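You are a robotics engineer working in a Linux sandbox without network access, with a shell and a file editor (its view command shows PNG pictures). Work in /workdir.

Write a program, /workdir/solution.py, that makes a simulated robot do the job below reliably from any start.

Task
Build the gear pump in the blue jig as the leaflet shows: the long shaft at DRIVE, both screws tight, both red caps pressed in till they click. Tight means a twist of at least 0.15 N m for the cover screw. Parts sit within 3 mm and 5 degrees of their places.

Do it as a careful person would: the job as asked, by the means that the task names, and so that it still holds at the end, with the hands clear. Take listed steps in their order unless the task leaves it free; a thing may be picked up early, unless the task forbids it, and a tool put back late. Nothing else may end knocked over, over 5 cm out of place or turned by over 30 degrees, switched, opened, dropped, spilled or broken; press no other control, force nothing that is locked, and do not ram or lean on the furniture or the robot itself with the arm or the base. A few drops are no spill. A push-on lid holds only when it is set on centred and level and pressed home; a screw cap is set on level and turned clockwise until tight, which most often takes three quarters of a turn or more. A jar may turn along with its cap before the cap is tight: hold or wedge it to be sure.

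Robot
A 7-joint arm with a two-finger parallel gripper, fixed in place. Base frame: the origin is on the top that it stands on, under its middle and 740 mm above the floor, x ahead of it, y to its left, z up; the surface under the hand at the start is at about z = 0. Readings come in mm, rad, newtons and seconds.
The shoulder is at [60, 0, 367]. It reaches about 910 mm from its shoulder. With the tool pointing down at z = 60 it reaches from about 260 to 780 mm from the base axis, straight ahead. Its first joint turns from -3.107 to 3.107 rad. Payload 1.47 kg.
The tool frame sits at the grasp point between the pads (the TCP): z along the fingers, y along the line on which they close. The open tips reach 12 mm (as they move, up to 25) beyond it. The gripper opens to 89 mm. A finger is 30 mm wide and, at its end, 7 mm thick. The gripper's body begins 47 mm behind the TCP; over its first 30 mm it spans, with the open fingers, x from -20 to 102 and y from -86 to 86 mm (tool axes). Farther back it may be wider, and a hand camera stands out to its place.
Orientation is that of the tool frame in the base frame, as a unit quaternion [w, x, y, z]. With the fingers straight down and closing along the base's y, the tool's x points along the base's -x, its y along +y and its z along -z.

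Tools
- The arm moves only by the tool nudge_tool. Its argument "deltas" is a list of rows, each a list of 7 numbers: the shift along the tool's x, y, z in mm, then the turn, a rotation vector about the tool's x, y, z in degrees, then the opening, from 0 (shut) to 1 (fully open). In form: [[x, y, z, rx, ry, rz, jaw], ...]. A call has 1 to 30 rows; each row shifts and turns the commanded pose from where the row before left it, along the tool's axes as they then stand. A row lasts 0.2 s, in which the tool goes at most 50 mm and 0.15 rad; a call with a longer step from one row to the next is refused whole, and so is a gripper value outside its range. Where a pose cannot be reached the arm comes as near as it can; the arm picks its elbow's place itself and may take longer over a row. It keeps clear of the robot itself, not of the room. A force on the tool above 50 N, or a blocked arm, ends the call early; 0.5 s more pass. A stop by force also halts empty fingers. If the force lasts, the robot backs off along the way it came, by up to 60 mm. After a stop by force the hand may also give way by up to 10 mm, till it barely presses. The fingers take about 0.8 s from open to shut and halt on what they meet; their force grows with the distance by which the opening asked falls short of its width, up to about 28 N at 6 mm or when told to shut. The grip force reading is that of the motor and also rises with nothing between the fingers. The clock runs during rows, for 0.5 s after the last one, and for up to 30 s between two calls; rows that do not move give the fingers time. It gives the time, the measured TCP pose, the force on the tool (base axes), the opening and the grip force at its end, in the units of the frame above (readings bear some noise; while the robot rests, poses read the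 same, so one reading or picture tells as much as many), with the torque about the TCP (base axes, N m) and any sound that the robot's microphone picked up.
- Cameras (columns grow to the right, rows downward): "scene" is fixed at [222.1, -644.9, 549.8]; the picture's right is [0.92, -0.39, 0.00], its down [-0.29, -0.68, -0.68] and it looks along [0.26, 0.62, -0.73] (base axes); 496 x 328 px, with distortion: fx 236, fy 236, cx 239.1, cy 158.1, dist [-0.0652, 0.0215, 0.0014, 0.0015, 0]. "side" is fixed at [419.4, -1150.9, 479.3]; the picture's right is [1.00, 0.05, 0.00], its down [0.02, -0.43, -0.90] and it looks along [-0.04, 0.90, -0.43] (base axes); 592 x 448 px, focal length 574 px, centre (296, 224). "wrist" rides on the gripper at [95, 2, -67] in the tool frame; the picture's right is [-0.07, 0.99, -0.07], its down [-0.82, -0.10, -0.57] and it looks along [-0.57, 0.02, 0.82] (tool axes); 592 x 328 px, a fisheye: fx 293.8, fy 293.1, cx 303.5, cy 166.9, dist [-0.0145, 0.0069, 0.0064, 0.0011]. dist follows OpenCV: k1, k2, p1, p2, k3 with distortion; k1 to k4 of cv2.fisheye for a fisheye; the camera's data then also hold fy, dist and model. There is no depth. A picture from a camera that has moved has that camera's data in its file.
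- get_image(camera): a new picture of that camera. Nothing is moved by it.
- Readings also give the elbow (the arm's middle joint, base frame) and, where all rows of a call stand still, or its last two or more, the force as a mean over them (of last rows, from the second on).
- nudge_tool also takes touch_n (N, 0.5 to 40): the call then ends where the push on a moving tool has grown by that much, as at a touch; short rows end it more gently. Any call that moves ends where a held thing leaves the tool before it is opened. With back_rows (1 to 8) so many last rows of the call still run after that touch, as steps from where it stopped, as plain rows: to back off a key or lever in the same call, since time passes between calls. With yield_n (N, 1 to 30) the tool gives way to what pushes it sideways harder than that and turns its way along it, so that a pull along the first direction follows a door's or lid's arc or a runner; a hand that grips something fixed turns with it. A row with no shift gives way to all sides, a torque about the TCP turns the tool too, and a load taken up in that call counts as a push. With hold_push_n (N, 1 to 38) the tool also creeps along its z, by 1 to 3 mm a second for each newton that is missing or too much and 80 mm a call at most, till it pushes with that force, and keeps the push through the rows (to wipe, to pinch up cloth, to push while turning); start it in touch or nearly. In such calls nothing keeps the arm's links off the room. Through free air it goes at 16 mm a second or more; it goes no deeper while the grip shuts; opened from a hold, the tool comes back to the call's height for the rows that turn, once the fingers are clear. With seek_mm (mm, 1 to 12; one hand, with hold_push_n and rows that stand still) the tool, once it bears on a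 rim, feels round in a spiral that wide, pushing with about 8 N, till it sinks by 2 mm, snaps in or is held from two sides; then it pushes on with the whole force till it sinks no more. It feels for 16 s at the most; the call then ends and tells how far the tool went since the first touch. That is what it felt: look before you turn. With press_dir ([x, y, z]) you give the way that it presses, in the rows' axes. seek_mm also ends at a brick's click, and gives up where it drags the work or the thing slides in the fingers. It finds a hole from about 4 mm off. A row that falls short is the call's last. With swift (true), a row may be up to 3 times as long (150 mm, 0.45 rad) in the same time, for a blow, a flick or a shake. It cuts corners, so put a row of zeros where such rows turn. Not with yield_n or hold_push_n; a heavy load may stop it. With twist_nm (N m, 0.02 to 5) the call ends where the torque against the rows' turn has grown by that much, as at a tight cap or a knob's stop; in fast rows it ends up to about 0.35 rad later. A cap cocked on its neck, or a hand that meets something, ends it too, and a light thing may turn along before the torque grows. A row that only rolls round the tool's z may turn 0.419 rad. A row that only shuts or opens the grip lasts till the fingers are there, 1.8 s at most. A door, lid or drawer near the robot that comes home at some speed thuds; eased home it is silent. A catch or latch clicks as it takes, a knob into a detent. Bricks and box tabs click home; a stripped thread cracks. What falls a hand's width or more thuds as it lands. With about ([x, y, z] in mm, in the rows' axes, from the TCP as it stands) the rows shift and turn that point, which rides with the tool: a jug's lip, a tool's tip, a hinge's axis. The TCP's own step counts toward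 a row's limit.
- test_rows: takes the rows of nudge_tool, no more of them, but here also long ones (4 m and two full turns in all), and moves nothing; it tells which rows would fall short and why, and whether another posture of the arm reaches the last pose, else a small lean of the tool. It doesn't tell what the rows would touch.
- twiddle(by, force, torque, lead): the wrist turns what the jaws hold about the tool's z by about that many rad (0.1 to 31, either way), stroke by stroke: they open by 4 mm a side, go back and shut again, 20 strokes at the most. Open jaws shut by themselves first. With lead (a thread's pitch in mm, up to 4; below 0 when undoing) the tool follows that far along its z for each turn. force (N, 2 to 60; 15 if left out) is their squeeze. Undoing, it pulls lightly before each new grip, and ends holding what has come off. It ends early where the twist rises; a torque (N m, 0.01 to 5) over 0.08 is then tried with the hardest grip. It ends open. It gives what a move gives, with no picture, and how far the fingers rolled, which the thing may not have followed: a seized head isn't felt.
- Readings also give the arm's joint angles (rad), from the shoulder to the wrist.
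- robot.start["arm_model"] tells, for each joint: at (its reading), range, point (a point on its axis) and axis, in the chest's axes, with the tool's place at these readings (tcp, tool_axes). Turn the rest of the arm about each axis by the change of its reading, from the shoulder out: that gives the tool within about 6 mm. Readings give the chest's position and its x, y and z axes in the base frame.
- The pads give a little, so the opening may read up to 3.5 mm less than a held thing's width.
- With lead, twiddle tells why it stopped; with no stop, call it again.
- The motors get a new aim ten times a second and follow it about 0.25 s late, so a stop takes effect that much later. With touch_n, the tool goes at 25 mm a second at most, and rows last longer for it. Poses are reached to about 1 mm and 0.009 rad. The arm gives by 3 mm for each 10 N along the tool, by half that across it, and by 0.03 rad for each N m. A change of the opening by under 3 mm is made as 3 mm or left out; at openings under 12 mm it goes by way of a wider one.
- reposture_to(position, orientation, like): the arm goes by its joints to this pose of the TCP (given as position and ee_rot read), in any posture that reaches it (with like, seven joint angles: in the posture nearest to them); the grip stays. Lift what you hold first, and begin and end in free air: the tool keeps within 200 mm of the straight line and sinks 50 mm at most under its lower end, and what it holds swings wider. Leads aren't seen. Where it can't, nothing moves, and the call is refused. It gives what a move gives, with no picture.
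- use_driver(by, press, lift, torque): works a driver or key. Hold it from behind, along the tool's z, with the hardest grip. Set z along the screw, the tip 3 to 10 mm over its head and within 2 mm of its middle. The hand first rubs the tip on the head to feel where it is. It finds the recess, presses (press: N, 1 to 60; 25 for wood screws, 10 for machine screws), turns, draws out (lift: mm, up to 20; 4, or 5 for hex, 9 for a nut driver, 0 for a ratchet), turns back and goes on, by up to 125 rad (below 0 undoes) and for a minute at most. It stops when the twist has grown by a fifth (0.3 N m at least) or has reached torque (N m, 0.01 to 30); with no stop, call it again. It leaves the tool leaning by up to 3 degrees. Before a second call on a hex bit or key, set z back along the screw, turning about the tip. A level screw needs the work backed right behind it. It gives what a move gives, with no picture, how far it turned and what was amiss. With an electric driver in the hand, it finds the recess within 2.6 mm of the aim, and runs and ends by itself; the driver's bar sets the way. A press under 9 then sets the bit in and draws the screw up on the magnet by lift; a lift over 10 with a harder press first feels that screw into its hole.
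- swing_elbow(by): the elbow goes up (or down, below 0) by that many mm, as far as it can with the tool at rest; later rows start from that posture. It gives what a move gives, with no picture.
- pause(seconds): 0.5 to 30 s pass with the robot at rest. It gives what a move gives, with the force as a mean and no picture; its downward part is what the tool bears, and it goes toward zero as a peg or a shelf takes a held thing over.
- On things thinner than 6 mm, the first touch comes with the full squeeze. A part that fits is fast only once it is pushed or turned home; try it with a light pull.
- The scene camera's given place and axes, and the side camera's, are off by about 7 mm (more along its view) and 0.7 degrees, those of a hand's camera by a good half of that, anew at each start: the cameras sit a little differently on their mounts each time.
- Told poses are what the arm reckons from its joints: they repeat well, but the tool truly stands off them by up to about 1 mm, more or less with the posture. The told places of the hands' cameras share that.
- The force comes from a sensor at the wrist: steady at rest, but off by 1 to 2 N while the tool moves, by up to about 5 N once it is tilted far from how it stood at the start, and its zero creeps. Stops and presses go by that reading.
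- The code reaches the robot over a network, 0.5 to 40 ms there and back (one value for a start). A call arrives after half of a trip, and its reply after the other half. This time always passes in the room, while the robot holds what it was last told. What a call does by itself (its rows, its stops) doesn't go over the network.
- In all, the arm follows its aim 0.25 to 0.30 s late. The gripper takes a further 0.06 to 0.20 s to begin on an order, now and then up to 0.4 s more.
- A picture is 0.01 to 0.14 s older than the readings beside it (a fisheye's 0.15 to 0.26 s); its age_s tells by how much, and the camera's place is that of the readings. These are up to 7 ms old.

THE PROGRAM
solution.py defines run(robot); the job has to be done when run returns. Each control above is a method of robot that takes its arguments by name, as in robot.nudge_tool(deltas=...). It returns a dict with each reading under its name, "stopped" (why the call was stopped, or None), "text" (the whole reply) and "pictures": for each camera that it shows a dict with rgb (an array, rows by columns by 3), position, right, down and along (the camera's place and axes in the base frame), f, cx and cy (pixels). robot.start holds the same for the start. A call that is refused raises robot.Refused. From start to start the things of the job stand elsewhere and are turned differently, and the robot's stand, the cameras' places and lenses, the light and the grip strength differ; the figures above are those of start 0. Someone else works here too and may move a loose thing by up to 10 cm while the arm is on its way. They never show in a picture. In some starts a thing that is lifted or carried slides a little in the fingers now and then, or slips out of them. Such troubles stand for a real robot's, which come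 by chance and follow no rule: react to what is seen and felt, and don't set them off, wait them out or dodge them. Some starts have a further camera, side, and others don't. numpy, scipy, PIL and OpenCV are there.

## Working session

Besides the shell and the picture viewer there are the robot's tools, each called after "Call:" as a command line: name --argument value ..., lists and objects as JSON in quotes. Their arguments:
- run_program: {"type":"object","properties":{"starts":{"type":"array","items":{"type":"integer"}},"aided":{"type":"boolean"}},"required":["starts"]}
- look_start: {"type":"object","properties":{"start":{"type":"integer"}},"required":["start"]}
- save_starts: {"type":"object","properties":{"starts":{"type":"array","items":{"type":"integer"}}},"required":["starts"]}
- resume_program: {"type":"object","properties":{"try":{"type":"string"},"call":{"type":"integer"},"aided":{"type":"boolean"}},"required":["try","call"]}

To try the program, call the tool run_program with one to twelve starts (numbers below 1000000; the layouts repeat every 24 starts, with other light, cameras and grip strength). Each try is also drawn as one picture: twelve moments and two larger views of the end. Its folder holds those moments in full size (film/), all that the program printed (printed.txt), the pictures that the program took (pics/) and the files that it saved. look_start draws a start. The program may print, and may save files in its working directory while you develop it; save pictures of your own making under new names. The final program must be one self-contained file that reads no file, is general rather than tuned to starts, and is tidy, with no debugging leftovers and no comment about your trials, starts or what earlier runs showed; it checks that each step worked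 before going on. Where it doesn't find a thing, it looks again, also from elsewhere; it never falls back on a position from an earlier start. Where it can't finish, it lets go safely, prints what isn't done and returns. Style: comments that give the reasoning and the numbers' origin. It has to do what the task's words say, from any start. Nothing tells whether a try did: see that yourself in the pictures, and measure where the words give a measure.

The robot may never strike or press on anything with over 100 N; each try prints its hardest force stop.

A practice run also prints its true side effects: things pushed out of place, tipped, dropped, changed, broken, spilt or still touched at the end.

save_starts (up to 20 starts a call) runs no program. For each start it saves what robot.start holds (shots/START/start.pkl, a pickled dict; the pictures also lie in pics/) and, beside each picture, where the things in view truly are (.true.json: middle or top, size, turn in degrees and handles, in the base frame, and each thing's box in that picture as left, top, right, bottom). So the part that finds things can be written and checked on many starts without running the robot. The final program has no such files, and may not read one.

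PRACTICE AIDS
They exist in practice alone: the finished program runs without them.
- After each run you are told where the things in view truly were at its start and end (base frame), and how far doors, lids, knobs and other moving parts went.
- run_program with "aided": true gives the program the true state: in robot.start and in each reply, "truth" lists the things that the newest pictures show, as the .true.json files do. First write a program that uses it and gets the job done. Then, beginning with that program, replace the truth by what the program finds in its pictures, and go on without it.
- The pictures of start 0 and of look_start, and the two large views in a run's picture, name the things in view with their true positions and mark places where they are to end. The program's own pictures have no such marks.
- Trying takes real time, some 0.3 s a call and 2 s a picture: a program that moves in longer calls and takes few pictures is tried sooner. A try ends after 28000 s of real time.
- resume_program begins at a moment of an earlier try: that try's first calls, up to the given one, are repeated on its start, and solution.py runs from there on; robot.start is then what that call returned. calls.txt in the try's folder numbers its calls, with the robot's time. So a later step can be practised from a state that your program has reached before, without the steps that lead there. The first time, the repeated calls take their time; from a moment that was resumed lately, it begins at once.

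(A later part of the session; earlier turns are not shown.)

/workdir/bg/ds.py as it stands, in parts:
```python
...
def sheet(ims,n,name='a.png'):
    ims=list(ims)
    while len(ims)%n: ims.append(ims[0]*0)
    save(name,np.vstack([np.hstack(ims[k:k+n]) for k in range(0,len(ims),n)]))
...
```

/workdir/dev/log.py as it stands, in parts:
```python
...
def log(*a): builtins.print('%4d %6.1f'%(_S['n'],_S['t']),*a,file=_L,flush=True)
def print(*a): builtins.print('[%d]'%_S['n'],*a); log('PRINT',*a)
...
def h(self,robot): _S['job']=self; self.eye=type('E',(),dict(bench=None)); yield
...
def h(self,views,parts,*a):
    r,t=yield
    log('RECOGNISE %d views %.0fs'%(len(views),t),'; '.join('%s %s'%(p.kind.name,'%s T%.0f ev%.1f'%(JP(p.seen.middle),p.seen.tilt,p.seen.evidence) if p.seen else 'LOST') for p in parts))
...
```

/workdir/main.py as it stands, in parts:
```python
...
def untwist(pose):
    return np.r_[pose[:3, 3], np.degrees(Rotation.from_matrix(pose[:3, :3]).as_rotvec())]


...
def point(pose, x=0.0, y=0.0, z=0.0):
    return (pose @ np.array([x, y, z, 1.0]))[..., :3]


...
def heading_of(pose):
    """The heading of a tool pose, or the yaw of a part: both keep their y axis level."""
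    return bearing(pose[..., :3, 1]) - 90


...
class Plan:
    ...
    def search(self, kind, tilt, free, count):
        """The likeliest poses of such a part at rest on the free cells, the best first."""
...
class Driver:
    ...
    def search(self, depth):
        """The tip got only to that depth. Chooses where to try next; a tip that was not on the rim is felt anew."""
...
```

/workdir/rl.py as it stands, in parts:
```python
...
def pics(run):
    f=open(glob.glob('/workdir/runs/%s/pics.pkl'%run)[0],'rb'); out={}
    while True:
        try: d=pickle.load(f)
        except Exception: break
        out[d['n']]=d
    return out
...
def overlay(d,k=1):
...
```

```bash
cd /workdir && W=130 ./lg 041_start42 613 640; echo ...;  W=130 ./lg 041_start42 705 730; echo ...; W=130 ./lg 041_start42 776 790; python3 rl.py 041_start42 $(grep "insert/picture" runs/041_start42/log.txt | awk '$1>570&&$1<870{print $1}'); python3 - <<'EOF'
import cv2
im=cv2.imread('/workdir/v/a.png'); h,w=328,592
ims=[cv2.resize(im[r*h+100:r*h+300,c*w+190:c*w+410],None,fx=3,fy=3,interpolation=cv2.INTER_CUBIC) for r in (0,1) for c in (0,1)]
cv2.imwrite('/workdir/v/a.png',cv2.vconcat([cv2.hconcat(ims[:2]),cv2.hconcat(ims[2:])]))
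EOF
```

```text
 613 837.9 fit/find/close_views/picture PIC
 613 837.9 RECOGNISE 2 views 1s screw [335. 2.1 -4.2] T85 ev7.1
 613 837.9 MOVE screw 0s seat=(-33, 16, 12) pick h125 l-6 place h151 l-91 w13.0 open16.2 short-0.0 top in tool [-4. -0. 22.] [-34.
 614 841.6 fit/advance/take/hover/travel/cross [345.8 -21.6 52.7] F [0.6 0.2 -0.1] T -0.03 0.09 -0.01 w 0.0 
 615 842.6 fit/advance/take/hover/travel [345.9 -22.1 52.4] F [0.2 0. 0.] T 0.02 0.03 0.01 w 16.7 
 617 843.4 fit/advance/take/check_still_there/picture PIC
 618 846.3 fit/advance/take/feel [345.3 -21.6 18.5] F [0.4 -0.2 0.6] T 0.01 0.03 0.00 w 16.7 stopped in row 11: the force on the t
 619 847.3 fit/advance/take [345. -21.6 19.4] F [0.3 0. 0.1] T 0.01 0.05 0.00 w 16.7 
 620 848.2 fit/advance/take/jaws [345.1 -21.7 19.5] F [0.4 0.2 0.2] T -0.01 0.05 -0.01 w 12.8 
 621 850.0 fit/advance/take [345.4 -21.6 39.4] F [0.2 -0.2 0.] T 0.05 0.05 0.00 w 12.8 
 622 851.9 fit/advance/insert/hover/travel/glide [345.2 -21.1 202.7] F [0.2 0. -0.3] T 0.02 0.04 0.00 w 12.8 
 623 851.9 fit/advance/insert/hover/travel/cross reposture_to REFUSED it found no way there; nothing moved
 624 855.6 fit/advance/insert/hover/travel/cross/cross [48.1 30.5 114.9] F [0.1 -0.1 -0.2] T 0.04 0.00 -0.01 w 12.8 
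 625 859.2 fit/advance/insert/hover/travel/cross/cross [-54.7 24.6 202.6] F [-0.1 0.1 -0.2] T 0.03 0.00 0.00 w 12.8 
 626 860.6 fit/advance/insert/hover/travel [-54.9 24. 114.6] F [-0.1 0.1 -0.2] T 0.02 0.00 0.01 w 12.8 
 628 861.4 fit/advance/insert/picture PIC
 628 861.4 PUMP False [-3. 0.7 -0. -0.7] slid [-3. 0.7] q 0.00
 629 862.5 fit/advance/L [-54.2 24.8 114.5] F [-0.2 -0.1 -0.3] T 0.02 -0.01 0.03 w 12.8 
 630 863.6 fit/advance/L/feel [-54.2 24.6 106.6] F [0.2 0.2 -0.2] T 0.04 -0.01 -0.04 w 12.8 
 631 864.8 fit/advance/L/feel [-54.2 24.5 103.8] F [-0.2 0.2 0.5] T 0.00 -0.02 0.06 w 12.8 stopped in row 3: the force on the tool
 632 866.0 fit/advance/L/press/ease [-54.8 24. 103.6] F [0.6 0.5 3.3] T -0.04 -0.05 0.00 w 12.8 
 633 867.3 fit/advance/L [-55.4 25.6 105.6] F [-0.2 0.3 -0.6] T -0.03 -0.02 0.01 w 12.8 
 634 868.4 fit/advance/L/feel [-55.2 25.2 103.8] F [0.2 0.4 0.5] T -0.01 -0.03 0.01 w 12.8 stopped in row 3: the force on the tool
 635 869.6 fit/advance/L/press/ease [-55.7 25.9 103.5] F [-0.4 1. 3.3] T -0.02 -0.01 0.04 w 12.8 
 636 871.0 fit/advance/L [-53.6 23.2 105.5] F [-0.2 0.1 -0.5] T -0.02 -0.02 0.04 w 12.8 
 637 872.0 fit/advance/L/feel [-53.3 23.4 103.5] F [0. -0.1 0.3] T -0.03 -0.03 0.06 w 12.8 stopped in row 3: the force on the tool
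 638 873.2 fit/advance/L/press/ease [-53.5 23.2 103.4] F [-0.3 0.6 3.] T -0.08 -0.03 0.04 w 12.8 
 639 874.6 fit/advance/L [-56.3 24.7 105.4] F [0. 0.1 -0.5] T -0.01 -0.01 0.00 w 12.8 
 640 875.6 fit/advance/L/feel [-56. 24.8 103.8] F [0.2 -0.3 0.5] T -0.04 -0.05 0.05 w 12.8 stopped in row 3: the force on the tool
...
 705 957.7 fit/advance/take/hover/travel/cross [20.2 -135. 41.4] F [-0.3 -0.1 -0.1] T 0.04 -0.05 0.00 w 0.0 
 706 958.7 fit/advance/take/hover/travel [19.2 -134.6 41.3] F [0.3 -0.4 -0.2] T 0.09 0.04 0.00 w 22.9 
 707 959.7 fit/advance/take/settle [19.5 -136.1 41.2] F [0.1 -0.1 -0.2] T 0.05 0.01 0.00 w 22.9 
 708 960.6 fit/advance/take/settle [20.1 -134.4 40.9] F [0.1 -0.2 0.] T 0.05 0.02 0.00 w 22.9 
 710 961.4 fit/advance/take/check_still_there/picture PIC
 711 963.9 fit/advance/take/feel [19.6 -135.1 15.5] F [0. 0.6 0.7] T 0.00 0.01 0.01 w 22.9 stopped in row 9: the force on the tool
 712 964.9 fit/advance/take [19.8 -135.1 16.7] F [-0.1 0. -0.2] T 0.02 -0.01 0.00 w 22.9 
 713 966.1 fit/advance/take/jaws [19.7 -135.2 16.6] F [-0.1 0.1 -0.1] T 0.00 -0.01 0.00 w 12.8 
 714 967.8 fit/advance/take [20.1 -135. 36.2] F [0.3 0.1 -0.4] T 0.01 0.04 0.00 w 12.8 
 715 969.5 fit/advance/insert/hover/travel/glide [19.6 -135.2 126.6] F [0. 0. -0.8] T 0.02 -0.01 0.00 w 12.8 
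 716 969.5 fit/advance/insert/hover/travel/cross reposture_to REFUSED it found no way there; nothing moved
 717 972.6 fit/advance/insert/hover/travel/cross/cross [-141.2 -100.4 79.2] F [0.2 0.1 -0.5] T 0.00 0.05 -0.01 w 12.8 
 718 975.2 fit/advance/insert/hover/travel/cross/cross [-52.7 21.2 126.4] F [-0.1 -0.3 -0.9] T -0.07 -0.05 0.04 w 12.8 
 719 976.2 fit/advance/insert/hover/travel [-52.4 19.6 109.5] F [-0.4 0.1 -0.4] T 0.00 -0.03 0.06 w 12.8 
 721 977.0 fit/advance/insert/picture PIC
 721 977.0 PUMP False [-2.4 1.3 -0.1 1.4] slid [-2.4 1.3] q 0.00
 722 978.0 fit/advance/L [-52.9 20.8 109.3] F [-0.3 -0.1 -0.4] T 0.00 -0.03 0.05 w 12.8 
 723 979.2 fit/advance/L/feel [-52. 21.1 101.2] F [-0.1 0.3 -0.5] T -0.01 -0.03 0.00 w 12.8 
 724 980.2 fit/advance/L/settle [-52.4 19.6 101.5] F [0. -0.1 -0.6] T -0.02 -0.03 0.00 w 12.8 
 725 981.1 fit/advance/L/settle [-52.9 20.6 101.2] F [-0.1 0.1 -0.5] T -0.02 -0.02 0.00 w 12.8 
 726 982.3 fit/advance/L/feel [-52.7 20.6 98.8] F [-0.1 0.4 0.] T -0.04 -0.04 0.02 w 12.8 stopped in row 3: the force on the tool 
 727 983.4 fit/advance/L/press/ease [-53.2 21. 98.6] F [-0.5 0.1 2.9] T -0.11 -0.04 0.01 w 12.8 
 728 984.8 fit/advance/L [-53.4 21.2 100.4] F [-0.4 -0.1 -0.6] T -0.03 -0.04 0.05 w 12.8 
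 729 985.9 fit/advance/L/feel [-53.1 21. 98.7] F [0.1 0.1 0.4] T -0.01 -0.04 0.04 w 12.8 stopped in row 3: the force on the tool c
 730 987.0 fit/advance/L/press/ease [-53.6 21.2 98.6] F [0. 0.5 3.1] T -0.04 -0.04 0.00 w 12.8 
...
 776 1043.4 fit/advance/L/press/ease [-57.2 21.8 80.6] F [0. 0. -0.5] T -0.01 -0.02 0.00 w 12.8 
 777 1044.6 fit/advance/L/press/ease [-56.9 22.2 79.9] F [-1.6 1.6 0.6] T 0.01 0.00 0.03 w 12.8 
 778 1045.8 fit/advance/L/press/ease [-57.9 22.2 78.8] F [-0.1 -0.1 -0.4] T 0.00 -0.02 0.02 w 12.8 
 779 1047.0 fit/advance/L/press/ease [-57.4 22.5 78.6] F [-1. 0.9 -0.3] T 0.02 -0.01 0.04 w 12.8 
 780 1048.2 fit/advance/L/press/ease [-57.6 22.1 77.5] F [-0.4 2.4 0.7] T 0.00 -0.02 -0.02 w 12.8 
 781 1049.3 fit/advance/L/press/ease [-57.2 22.3 76.8] F [-1.6 2. 1.2] T -0.02 0.00 -0.02 w 12.8 
 782 1050.5 fit/advance/L/press/ease [-57.7 22.3 75.9] F [-0.3 0.5 -0.5] T -0.05 -0.03 -0.01 w 12.8 
 783 1051.7 fit/advance/L/press/ease [-57.9 22.5 74.8] F [-0.2 0.9 -0.4] T 0.00 -0.02 0.00 w 12.8 
 784 1052.8 fit/advance/L/press/ease [-58. 22.9 74.3] F [-1.6 2.3 1.7] T 0.01 0.00 0.00 w 12.8 
 785 1054.0 fit/advance/L/press/ease [-57.5 22.8 73.6] F [-1.4 2.8 2.] T 0.01 -0.01 0.02 w 12.8 
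 786 1055.2 fit/advance/L/press/ease [-57.9 22.6 72.7] F [-1.2 1.3 0.4] T -0.02 -0.02 0.02 w 12.8 
 787 1056.4 fit/advance/L/press/ease [-58.4 22.3 71.9] F [-1. 2.9 1.5] T -0.03 -0.03 0.00 w 12.8 
 788 1057.5 fit/advance/L/press/ease [-58.3 22.7 71.5] F [-2. 2.9 2.1] T -0.03 -0.01 0.00 w 12.8 
 788 1057.5 LOWERED screw calls 67 off [-0.3 -0.1 -6.2 -0.3 -0.2 -0.]
 789 1059.1 fit/advance/insert/let_go/jaws [-57.5 22.8 71.3] F [-0.1 0.2 -0.6] T -0.06 -0.04 0.00 w 20.9 
 790 1060.7 fit/advance/insert/let_go [-57.9 22.9 115.7] F [-0.1 0.2 -0.4] T -0.04 -0.03 0.00 w 20.9 Traceback (most recent call last):
  File "/workdir/rl.py", line 36, in <module>
    sheet([overlay(D[n],2 if len(ns)==1 else 1) for n in ns],min(2,len(ns)))
                   ~^^^
KeyError: 588
```

View /workdir/v/a.png

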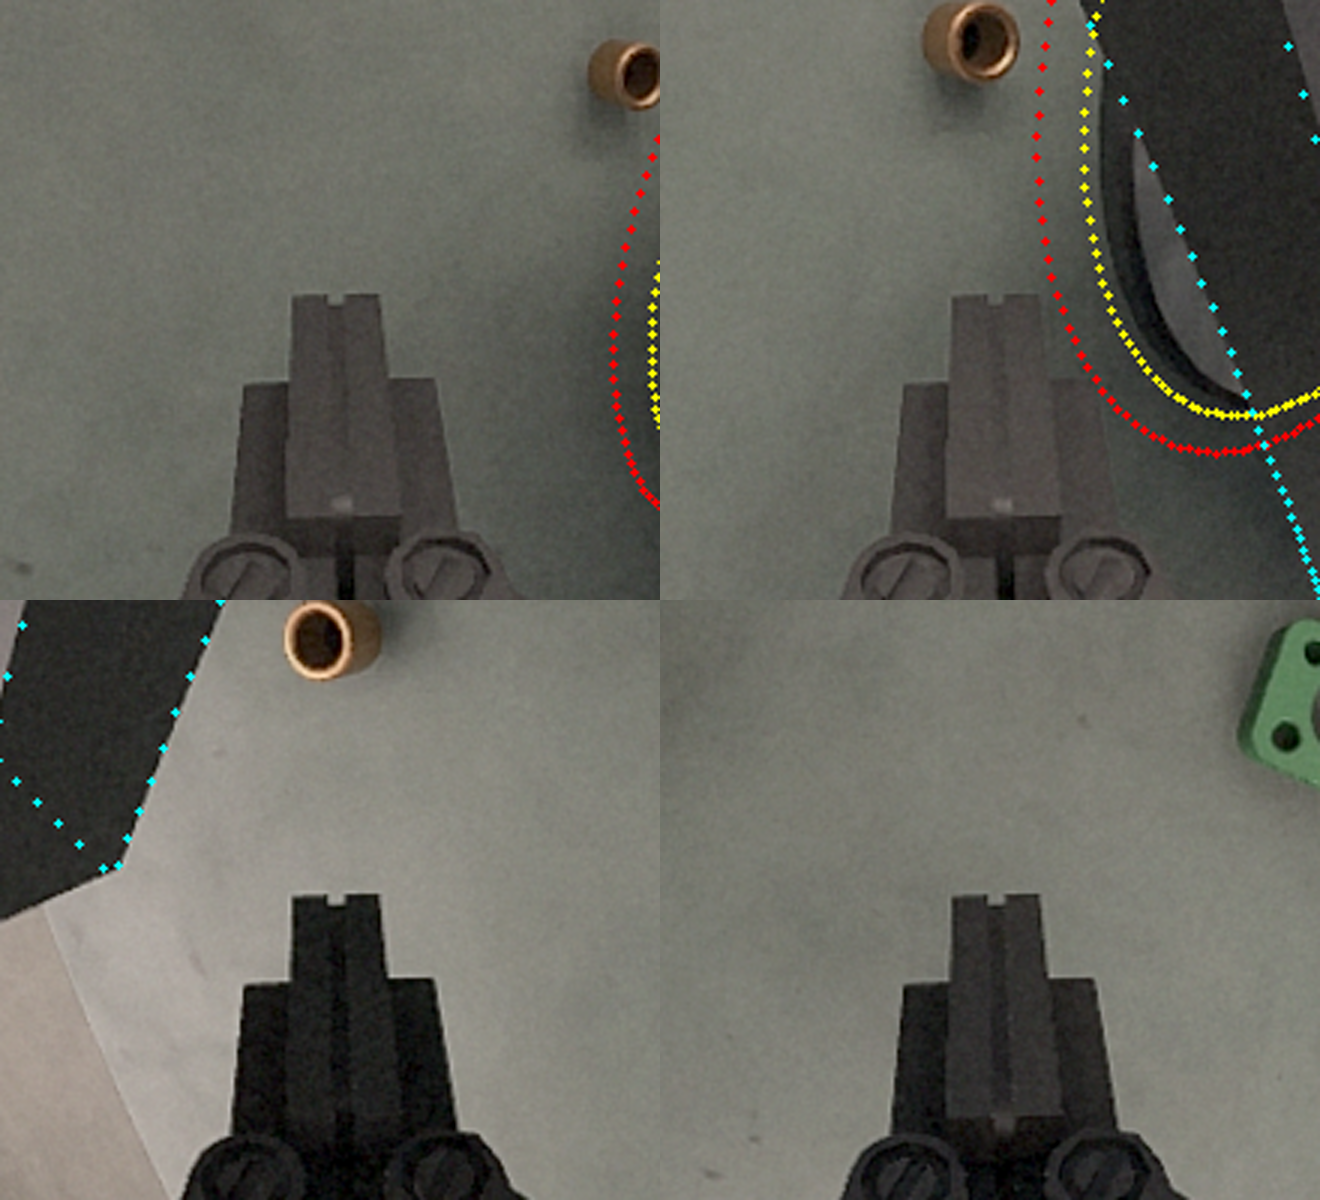

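```bash
cd /workdir && ls -la runs/041_start42 runs/040_start42 | head -30; python3 -c "
from rl import *
D=pics('041_start42'); print(sorted(D)[-5:],len(D))"; grep PUMP runs/041_start42/log.txt | awk '$1>500' | cut -c1-100; W=120 ./lg 041_start42 830 876 | grep -v "ease\|PIC" | tail -22; df -h /workdir | tail -1
```

```text
runs/040_start42:
total 63104
drwxr-xr-x   4 agent agent     4096 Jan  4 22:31 .
drwxr-xr-x 101 agent agent     4096 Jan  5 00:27 ..
-rw-r--r--   1 agent agent    36194 Jan  1  1970 calls.txt
drwxr-xr-x   2 agent agent     4096 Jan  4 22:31 film
-rw-r--r--   1 agent agent  1539701 Jan  1  1970 film.png
-rw-r--r--   1 agent agent   197010 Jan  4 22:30 log.txt
drwxr-xr-x   2 agent agent    20480 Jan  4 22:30 pics
-rw-r--r--   1 agent agent 60783003 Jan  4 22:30 pics.pkl
-rw-r--r--   1 agent agent      758 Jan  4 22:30 printed.txt
-rw-r--r--   1 agent agent   135528 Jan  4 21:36 solution.py
-rw-r--r--   1 agent agent  1869518 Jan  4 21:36 start.pkl

runs/041_start42:
total 39420
drwxr-xr-x   4 agent agent     4096 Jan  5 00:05 .
drwxr-xr-x 101 agent agent     4096 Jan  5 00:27 ..
-rw-r--r--   1 agent agent    34811 Jan  1  1970 calls.txt
drwxr-xr-x   2 agent agent     4096 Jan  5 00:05 film
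-rw-r--r--   1 agent agent  1550044 Jan  1  1970 film.png
-rw-r--r--   1 agent agent   201630 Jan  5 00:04 log.txt
drwxr-xr-x   2 agent agent    12288 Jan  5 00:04 pics
-rw-r--r--   1 agent agent 36525498 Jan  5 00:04 pics.pkl
-rw-r--r--   1 agent agent      216 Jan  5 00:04 printed.txt
-rw-r--r--   1 agent agent   137966 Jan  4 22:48 solution.py
-rw-r--r--   1 agent agent  1869518 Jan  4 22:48 start.pkl
[1433, 1437, 1443, 1454, 1472] 118
 536  738.4 PUMP True [-0.8 -1.1  0.   0.1] slid [-0.8 -1.1] q 0.83
 589  806.4 PUMP False [-0.3 -3.  -2.   0.4] slid [ 0.4 -4.1] q 0.00
 605  830.1 PUMP True [-1.8 -1.8 -0.5  0.1] slid [-1.8 -1.8] q 0.76
 628  861.4 PUMP False [-3.   0.7 -0.  -0.7] slid [-3.   0.7] q 0.00
 721  977.0 PUMP False [-2.4  1.3 -0.1  1.4] slid [-2.4  1.3] q 0.00
 798 1073.8 PUMP True [-0.8 -1.  -0.8 -0.1] slid [-0.7 -1. ] q 0.78
 833 1126.5 PUMP False [-2.4 -0.1 -0.  -1.2] slid [-2.4 -0.1] q 0.00
 884 1188.2 PUMP True [-0.7 -0.9 -0.   0.8] slid [-0.7 -0.9] q 0.78
 892 1199.9 PUMP True [-1.3 -1.7 -0.6  0.8] slid [-1.2 -1.7] q 0.76
 899 1209.6 PUMP True [-1.7 -0.8 -1.1  0.7] slid [-1.7 -0.8] q 0.74
1152 1702.8 PUMP True [-1.9 -0.5 -0.1 -0.1] slid [-1.9 -0.5] q 0.75
1386 2067.0 PUMP True [-1.5 -1.7 -1.6 -0.3] slid [-0.9 -0.9] q 0.77
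1403 2088.7 PUMP True [-1.7  0.3 -0.6  0.4] slid [-1.7  0.3] q 0.71
1454 2154.7 PUMP False [-0.6 -4.3 -0.   0.1] slid [-0.6 -4.3] q 0.00
1472 2180.6 PUMP True [-1.5 -1.4 -0.9  0.2] slid [-1.4 -1.4] q 0.68
 830 1124.5 fit/advance/insert/hover/travel/cross/cross/cross [-52.8 22.4 156.9] F [0. 0.1 -1.1] T -0.11 -0.05 -0.01 w 1
 831 1125.7 fit/advance/insert/hover/travel [-51.8 21.8 107.5] F [-0.4 0. -0.9] T -0.06 -0.05 0.05 w 12.8 
 833 1126.5 PUMP False [-2.4 -0.1 -0. -1.2] slid [-2.4 -0.1] q 0.00
 834 1127.5 fit/advance/L [-52.2 22.9 107.5] F [-0.1 0.2 -0.6] T -0.02 -0.03 0.01 w 12.8 
 835 1128.7 fit/advance/L/feel [-51.8 21.6 99.4] F [0.1 0.2 -0.5] T -0.01 -0.02 -0.02 w 12.8 
 836 1129.7 fit/advance/L/settle [-52.1 22.7 99.6] F [-0.3 0.1 -0.8] T -0.06 -0.03 0.03 w 12.8 
 837 1130.6 fit/advance/L/settle [-53.2 22.2 99.4] F [-0.2 0. -0.9] T -0.07 -0.04 0.03 w 12.8 
 838 1131.7 fit/advance/L/feel [-53.2 21.9 97.6] F [0.1 0.2 0.1] T -0.04 -0.04 -0.02 w 12.8 stopped in row 3: the force 
 840 1134.2 fit/advance/L [-53.1 22.8 99.4] F [-0.1 0.2 -0.5] T -0.01 -0.03 0.01 w 12.8 
 841 1135.3 fit/advance/L/feel [-53.2 22.3 97.5] F [-0.2 0.3 0.1] T -0.04 -0.02 0.02 w 12.8 stopped in row 3: the force 
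 843 1137.8 fit/advance/L [-51.7 21.8 99.4] F [-0.4 0.2 -0.5] T -0.01 -0.03 0.05 w 12.8 
 844 1139.0 fit/advance/L/feel [-51.5 22.3 96.2] F [0.3 0.2 -0.9] T -0.05 -0.06 0.04 w 12.8 stopped in row 3: the force 
 861 1159.2 fit/advance/L [-52.3 22.2 83.1] F [1.2 -0.7 -0.6] T -0.06 -0.09 0.07 w 12.8 
 862 1160.3 fit/advance/L/feel [-52.7 22.1 80.5] F [0.3 0.3 -0.3] T -0.02 -0.04 0.01 w 12.8 stopped in row 3: the force 
 874 1174.4 LOWERED screw calls 41 off [-0.1 -0.4 -1.1 0.1 -0.5 0.1]
 875 1175.3 fit/advance/insert/let_go/jaws [-53.2 22.9 68.7] F [-0.2 0.5 -0.5] T -0.04 -0.04 0.00 w 20.9 
 876 1176.9 fit/advance/insert/let_go [-53.5 22.6 113.9] F [-0.1 0.1 -0.6] T -0.06 -0.05 0.01 w 20.9 
/dev/vda        252G  5.5G   76G   7% /
```

```bash
cd /workdir && cat > crop.py <<'EOF'
from rl import *
D=pics(sys.argv[1]); ims=[overlay(D[int(n)],3)[330:984,600:1200] for n in sys.argv[2:]]
sheet(ims,2)
EOF
python3 crop.py 041_start42 589 628 721 833; W=110 ./lg 041_start42 640 684 | grep feel | cut -c1-70;  W=110 ./lg 041_start42 730 776 | grep feel| cut -c1-70
```

```text
 640 875.6 fit/advance/L/feel [-56. 24.8 103.8] F [0.2 -0.3 0.5] T -0.
 644 880.4 fit/advance/L/feel [-53.3 24.9 103.6] F [0.1 0. 0.4] T 0.00
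 647 884.0 fit/advance/L/feel [-54.5 23.5 103.8] F [0.1 0.4 0.4] T -0.
 650 887.6 fit/advance/L/feel [-54.7 26.2 103.3] F [0.4 -0.3 0.2] T -0
 653 891.2 fit/advance/L/feel [-56.8 25.3 103.6] F [0.1 -0.1 0.6] T 0.
 657 895.9 fit/advance/L/feel [-52.6 23.7 103.4] F [0.3 0.2 0.4] T -0.
 660 899.5 fit/advance/L/feel [-55.3 23. 103.7] F [0.2 0.1 0.2] T -0.0
 663 903.1 fit/advance/L/feel [-53.8 26.6 103.3] F [0.3 0.1 0.4] T -0.
 666 906.8 fit/advance/L/feel [-56.9 24.4 103.3] F [0.2 0. 0.4] T 0.00
 670 911.5 fit/advance/L/feel [-52.3 24.8 103.2] F [0.3 0. -0.1] T -0.
 673 915.2 fit/advance/L/feel [-53.5 22.2 103.1] F [0. 0. -0.3] T -0.0
 676 918.8 fit/advance/L/feel [-55.3 26.6 103.] F [0.1 0. 0.] T -0.02 
 679 922.4 fit/advance/L/feel [-57.7 26.3 103.2] F [0. 0.2 0.3] T 0.01
 682 926.0 fit/advance/L/feel [-50.7 22.7 102.6] F [-0.1 -0.1 -0.4] T 
 732 989.5 fit/advance/L/feel [-51.8 19.5 98.7] F [-0.2 0. 0.3] T -0.0
 735 993.1 fit/advance/L/feel [-52.9 19.8 98.5] F [-0.1 0.1 -0.1] T -0
 738 996.7 fit/advance/L/feel [-52.3 21.1 98.5] F [0.1 -0.1 -0.1] T -0
 741 1000.4 fit/advance/L/feel [-52.5 18.9 98.7] F [0.1 0.3 -0.2] T -0
 744 1004.0 fit/advance/L/feel [-52.2 21.2 98.3] F [0.1 0.1 -0.5] T -0
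 747 1007.6 fit/advance/L/feel [-56. 21.4 98.5] F [-0.2 0.3 0.3] T -0.
 750 1011.2 fit/advance/L/feel [-50.6 19.5 98.1] F [-0.1 0.2 -0.6] T -
 753 1014.9 fit/advance/L/feel [-53.6 18.7 98.1] F [0. 0. -0.3] T -0.0
 756 1018.5 fit/advance/L/feel [-51.8 23.4 97.8] F [0. 0. -0.7] T -0.0
 759 1022.2 fit/advance/L/feel [-55.1 19.6 97.8] F [-0.1 0.2 -0.3] T -
 762 1025.8 fit/advance/L/feel [-49.8 21.9 97.5] F [0. -0.1 -0.3] T -0
 766 1030.5 fit/advance/L/feel [-51.8 17.8 97.4] F [0.1 0. -0.5] T -0.
 769 1034.2 fit/advance/L/feel [-53.9 22.7 96.9] F [-0.1 0.1 -0.8] T -
 772 1038.7 fit/advance/L/feel [-56.4 22. 85.] F [-0.1 0. -0.8] T -0.0
```

View /workdir/v/a.png

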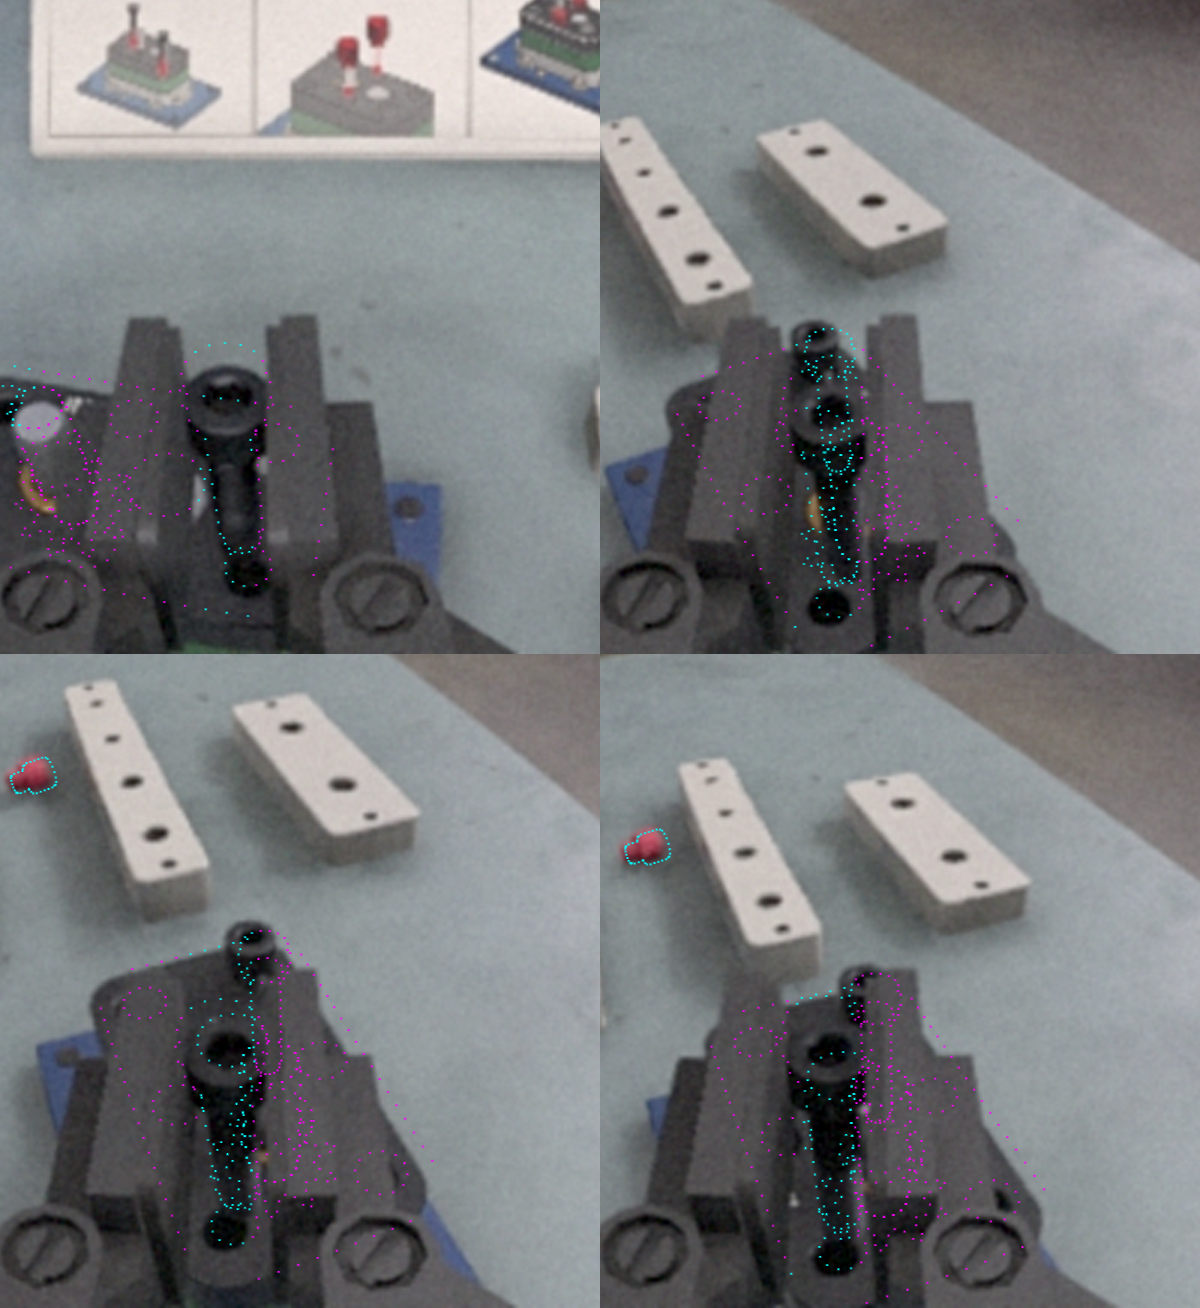

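```bash
cd /workdir && cat > t48.py <<'EOF'
import glob,re,sys,collections
R=collections.defaultdict(list)
for f in sorted(sum((glob.glob('runs/%s_*/log.txt'%a) for a in sys.argv[1:]),[])):
    n=0;kind=None;pic=None;grip=''
    for l in open(f):
        m=re.search(r'MOVE (.*?) \d+s seat=\((.*?)\).*place h(-?\d+) l(-?\d+) w([\d.]+)',l)
        if m: kind=m[1]+(' level' if abs(int(m[4]))>45 else ''); n=0; w=m[5]; grip=''
        if 'insert/picture PIC' in l: pic=l.split()[0]
        if ' GRIP ' in l: grip='g'
        if re.search(r'insert/lower \[',l): n+=1
        if 'LOWERED' in l or 'it hangs' in l or 'keeled' in l: R[kind].append('%d%s%s'%(n-1,grip,'' if 'LOWERED' in l else 'X')+('(%s:%s)'%(f[5:8]+'/'+f.split('start')[1][:2],pic) if n>5 else ''))
for k,v in R.items(): print(k,' '.join(v))
EOF
python3 t48.py 032 040 041
```

```text
end plate -1g -1g -1g -1g -1g -1g -1g -1g -1g -1g -1 -1 -1 -1 -1 -1 -1 -1 -1 -1 -1 -1 -1 -1 -1
bush -1g -1g -1g -1g -1g -1g -1g -1g -1g -1g -1g -1g -1g -1g -1g -1g -1g -1g -1 -1 -1 -1 -1 -1 -1 -1 -1 -1 -1 -1 -1 -1 -1 -1 -1 -1 -1 -1 -1 -1 -1
dowel -1g -1g -1g -1g -1g -1g -1g -1g -1g -1g -1g -1g -1g -1g -1g -1g -1g -1g -1 -1 -1 -1 -1 -1 -1 -1 -1 -1 -1 -1 -1 -1 -1 -1 -1X -1X -1X -1X -1X -1 -1 -1 -1 -1 -1
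housing -1g -1g -1g -1g -1g -1g -1g -1g -1 -1 -1 -1 -1 -1 -1 -1 -1 -1 -1 -1 -1
drive gear -1g -1g -1g -1g -1g -1g -1g -1 -1 -1 -1 -1 -1 -1 -1 -1
idler gear -1g -1g -1g -1g -1g -1g -1g -1g -1 -1 -1 -1 -1 -1 -1 -1 -1 -1
cover -1g -1g -1g -1g -1g -1g -1g -1g -1 -1X -1g -1 -1 -1 -1 -1 -1 -1
screw level -1g -1g -1gX -1gX -1gX -1gX -1gX -1gX -1gX -1gX -1gX -1g -1g -1gX -1g -1g -1g -1g -1g -1g -1g -1g -1gX -1gX -1gX -1gX -1gX -1g -1g -1g -1g -1g -1g -1g -1g -1g -1g -1 -1 -1 -1 -1 -1 -1 -1 -1 -1 -1 -1 -1 -1 -1 -1 -1 -1X -1 -1
drive gear level -1g -1
cap level -1g -1g -1g -1g -1g -1g -1g -1g -1 -1 -1 -1 -1 -1 -1 -1 -1 -1 -1 -1g
screw -1g -1
cap -1g -1g -1 -1 -1 -1
cover level -1
```

```bash
cd /workdir && sed -i 's|insert/lower \\\[|insert/lower (nudge_tool )?\\[|' t48.py; grep -m3 "insert/lower" runs/040_start38/log.txt | cut -c1-100; cat lg
```

```text
  98  156.5    fit/advance/insert/lower/move [ 2.7  0.5 50.5] F [-0.1 -0.2 -2. ] T 0.02 0.00 -0.01 w
  99  157.7    fit/advance/insert/lower/feel/move [ 1.9 -0.7 41. ] F [ 0.  -0.2 -2.1] T 0.03 0.01 0.
 100  158.6    fit/advance/insert/lower/settle/move [ 2.6 -0.6 40.9] F [ 0.  -0.2 -2. ] T 0.02 0.00 
#!/bin/bash
awk -v a=$2 -v b=$3 '$1>=a&&$1<=b' runs/$1/log.txt | grep -v "picture \[" | sed -E 's/  +/ /g; s/\[ /[/g; s/ \]/]/g; s/\/move//; s/\/visit//;s/insert\/lower/L/' | cut -c1-${W:-150}
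```

```bash
cd /workdir && sed -i 's|insert/lower (nudge_tool )?|insert/lower/move |; s|grip=.g.|pass|' t48.py; python3 t48.py 032 040 041
```

```text
end plate 0 0 0 0 0 0 0 0 0 0 0 0 0 0 0 0 0 0 0 0 0 0 0 0 0
bush 0 0 0 0 0 0 0 0 2 0 0 0 1 0 0 1 1 0 0 0 4 0 2 0 1 0 2 1 0 6(040/43:183) 6(040/44:135) 0 0 0 0 0 0 4 0 0 7(041/42:205)
dowel 0 0 0 13(032/25:305) 0 0 0 0 0 0 0 0 0 0 0 0 0 0 0 0 0 0 0 0 0 0 0 0 0 0 0 0 0 0 17X(040/47:285) 17X(040/47:455) 17X(040/47:598) 17X(040/47:726) 17X(040/47:850) 13(040/47:978) 0 0 0 0 0
housing 0 0 0 0 0 0 0 3 0 0 0 0 0 0 0 0 0 0 0 0 0
drive gear 0 0 0 0 0 0 0 0 0 0 0 0 0 0 0 0
idler gear 0 0 0 0 0 0 0 0 0 0 1 0 0 0 0 0 0 0
cover 0 0 0 0 0 0 0 0 0 19X(040/40:482) 0 0 0 0 0 0 0 0
screw level 0 1 21X(032/24:962) 41X(032/24:1043) 61X(032/24:1124) 81X(032/24:1206) 101X(032/24:1286) 121X(032/24:1367) 141X(032/24:1451) 161X(032/24:1532) 181X(032/24:1616) 0 0 20X(032/28:979) 0 0 1 0 1 2 0 0 20X(032/31:1021) 40X(032/31:1105) 60X(032/31:1190) 80X(032/31:1273) 100X(032/31:1357) 134(032/31:1440) 0 0 1 0 0 1 0 1 2 0 1 0 0 0 0 0 0 1 0 0 0 0 0 0 0 0 17X(041/42:628) 15(041/42:721) 3
drive gear level 0 0
cap level 0 0 0 0 0 0 1 0 0 0 6(040/39:835) 1 1 0 0 0 0 0 3 0
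screw 0 0
cap 0 0 2 0 8(040/49:955) 0
cover level 0
```

```bash
cd /workdir && cat t38.py; for r in 040 041; do echo $r; grep -E "PUMP True|LOWERED" runs/${r}_start42/log.txt | awk '$1<720' | sed -E 's/  +/ /g; s/slid.*//' | cut -d' ' -f4- | tr '\n' ';' ; python3 -c "
from rl import *
np.set_printoptions(precision=2,suppress=True)
D=pics('${r}_start42'); d=D[sorted(D)[40]]; print(); print(point(d['bench']['jig']),heading_of(d['bench']['jig']),untwist(d['mount']))"; done
```

```text
"""calibration replay"""
from rl import *
import re
np.set_printoptions(precision=2, suppress=True, linewidth=200)
for f in sorted(glob.glob('runs/'+sys.argv[1])):
    run=f[5:]; D=pics(run); d=next(d for d in D.values() if 'find/' in d['tag']); jig=d['bench']['jig']
    tamp=float(re.search(r'TAMP end plate (\S+)',open(f+'/log.txt').read())[1])
    close=[x for x in D.values() if x['tag']=='set_up/look/visit/picture' and x['T'][2,3]<250]; swept=[x for x in D.values() if x['tag'].startswith('set_up/sweep')]
    j1=swept[0]['bench']['jig']
    print(run,len(close),len(swept),'tamp',tamp,'first',untwist(inverse(jig)@j1)[[0,1,2,5]],'mount1',untwist(swept[0]['mount']),'mount',untwist(d['mount']))
    if len(sys.argv)>2:
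        views=[view(x) for x in close+swept]
        for dz,sz in ((0,10),(tamp,10),(tamp,.01)):
            v,share=fit_edges(views,JigModel(RACKS),np.r_[point(jig)+[0,0,dz],heading_of(jig),untwist(d['mount'])+[0,0,-dz,0,0,0]],[20,20,sz,5,4,4,4,.6,.6,.6],(7,4,3,2,1.5))
            print('    ',dz,sz,v[:3]-point(jig),v[3]-heading_of(jig),v[4:],'%.3f'%share,point(jig))
040
LOWERED end plate calls 3 off [ 0.9 -0.4 -0.1 0.1 0. 0.2];PUMP True [-0.8 0. -2. -0.1] ;LOWERED end plate calls 5 off [ 1. -0.6 0.1 0. 0.1 -0.1];PUMP True [-1.1 -0.4 -2.4 0.2] ;LOWERED end plate calls 8 off [ 1.3 -0.6 -0.4 0. 0.4 0.2];PUMP True [ 0.1 -0.3 -1.6 -0. ] ;LOWERED end plate calls 10 off [ 0.1 -1.3 -0.8 -0. -0.6 -0.6];PUMP True [ 0.4 -0.2 -1.2 0.6] ;PUMP True [ 0.1 -0.2 -0.4 0.4] ;LOWERED bush calls 18 off [ 2. -1.2 -0.4 -0.3 -0. 0. ];PUMP True [-0.4 -0.2 -1.7 0.1] ;PUMP True [ 0.2 -0. -0.1 -0.8] ;LOWERED bush calls 15 off [-0.8 -0.1 -1.5 0.3 0.2 -0.4];PUMP True [-0.1 -0.2 -1.9 -0. ] ;PUMP True [ 0.3 -0.2 -0.2 -0.1] ;LOWERED dowel calls 10 off [-0.4 0.2 0.1 0.1 -0.6 -0.1];PUMP True [-0.4 -0. -2. 0.1] ;PUMP True [ 0.2 -0.5 -0. -0.1] ;LOWERED dowel calls 14 off [-0.4 -0.3 -5.4 0. -0.2 -0.3];PUMP True [-0.5 -0.4 -2.2 0.1] ;LOWERED housing calls 4 off [ 0.1 -0.3 0. 0. 0. 0. ];PUMP True [-0.3 -1.4 -1.5 0.2] ;LOWERED housing calls 11 off [-0. -1.6 -0.4 -0.1 -0.7 -0.3];PUMP True [-0.4 -1. -1.6 0.5] ;LOWERED housing calls 3 off [ 0.4 -0.3 -0.4 0.2 -0.3 0. ];PUMP True [ 0.6 -1.1 -0.7 0.5] ;LOWERED housing calls 16 off [-1.3 -0.8 -0.2 -0.3 -0.4 0.4];PUMP True [-0.5 -1.2 -1.2 0.1] ;
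[ 347.88 -263.21    6.43] -48.58913746983569 [ 3.25  4.14  2.07  0.06 -0.14 -0.2 ]
041
LOWERED end plate calls 8 off [ 0.5 -0.8 -0.1 0.2 0.5 -0.4];PUMP True [-0.3 -0. -1.5 0.3] ;PUMP True [ 0.2 -0.3 -0.4 0.3] ;LOWERED bush calls 8 off [-0.1 0.2 -1.5 0.3 0.3 -0.2];PUMP True [-0.7 0.1 -1.7 0.1] ;PUMP True [-0. 0.4 -0. -0.3] ;LOWERED bush calls 43 off [-1. -0.8 -1.2 0.1 -0. 0. ];PUMP True [-0.8 0.2 -2. 0.1] ;PUMP True [ 0.2 -0.2 -0.1 -0.1] ;LOWERED dowel calls 12 off [-0.5 -0.9 0.4 -0.1 -0.5 -0.4];PUMP True [-0.3 0.6 -1.9 -0. ] ;PUMP True [ 0.4 0.1 -0. -0.3] ;LOWERED dowel calls 10 off [-0.5 -1.1 -8.4 0.2 -0.3 -0.3];PUMP True [-0.4 -0. -2.2 -0.1] ;LOWERED housing calls 12 off [-1.7 -0.1 -0.4 -0.5 -0. 0. ];PUMP True [-1.7 -0.7 -1.3 0.2] ;PUMP True [-0.9 -1.2 -0.1 0.1] ;LOWERED drive gear calls 5 off [ 0.3 -0.3 -0.3 -0.4 -0.2 -0.2];PUMP True [-1.8 -1. -1. 0.1] ;PUMP True [-1.2 -1. -1.1 -0. ] ;LOWERED idler gear calls 6 off [ 0.2 -0.6 -0.5 0. 0.1 0.1];PUMP True [-0.6 -0.8 -0.5 0.1] ;LOWERED cover calls 5 off [-0.5 0.2 0.2 -0.1 -0.2 -0.1];PUMP True [-0.8 -1.1 0. 0.1] ;LOWERED screw calls 5 off [-0.1 0.3 0.1 -0.3 0.4 -0.2];PUMP True [-1.8 -1.8 -0.5 0.1] ;
[ 347.89 -263.23    4.03] -48.54242309689096 [ 3.55  4.01  2.02  0.01 -0.21 -0.24]
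```

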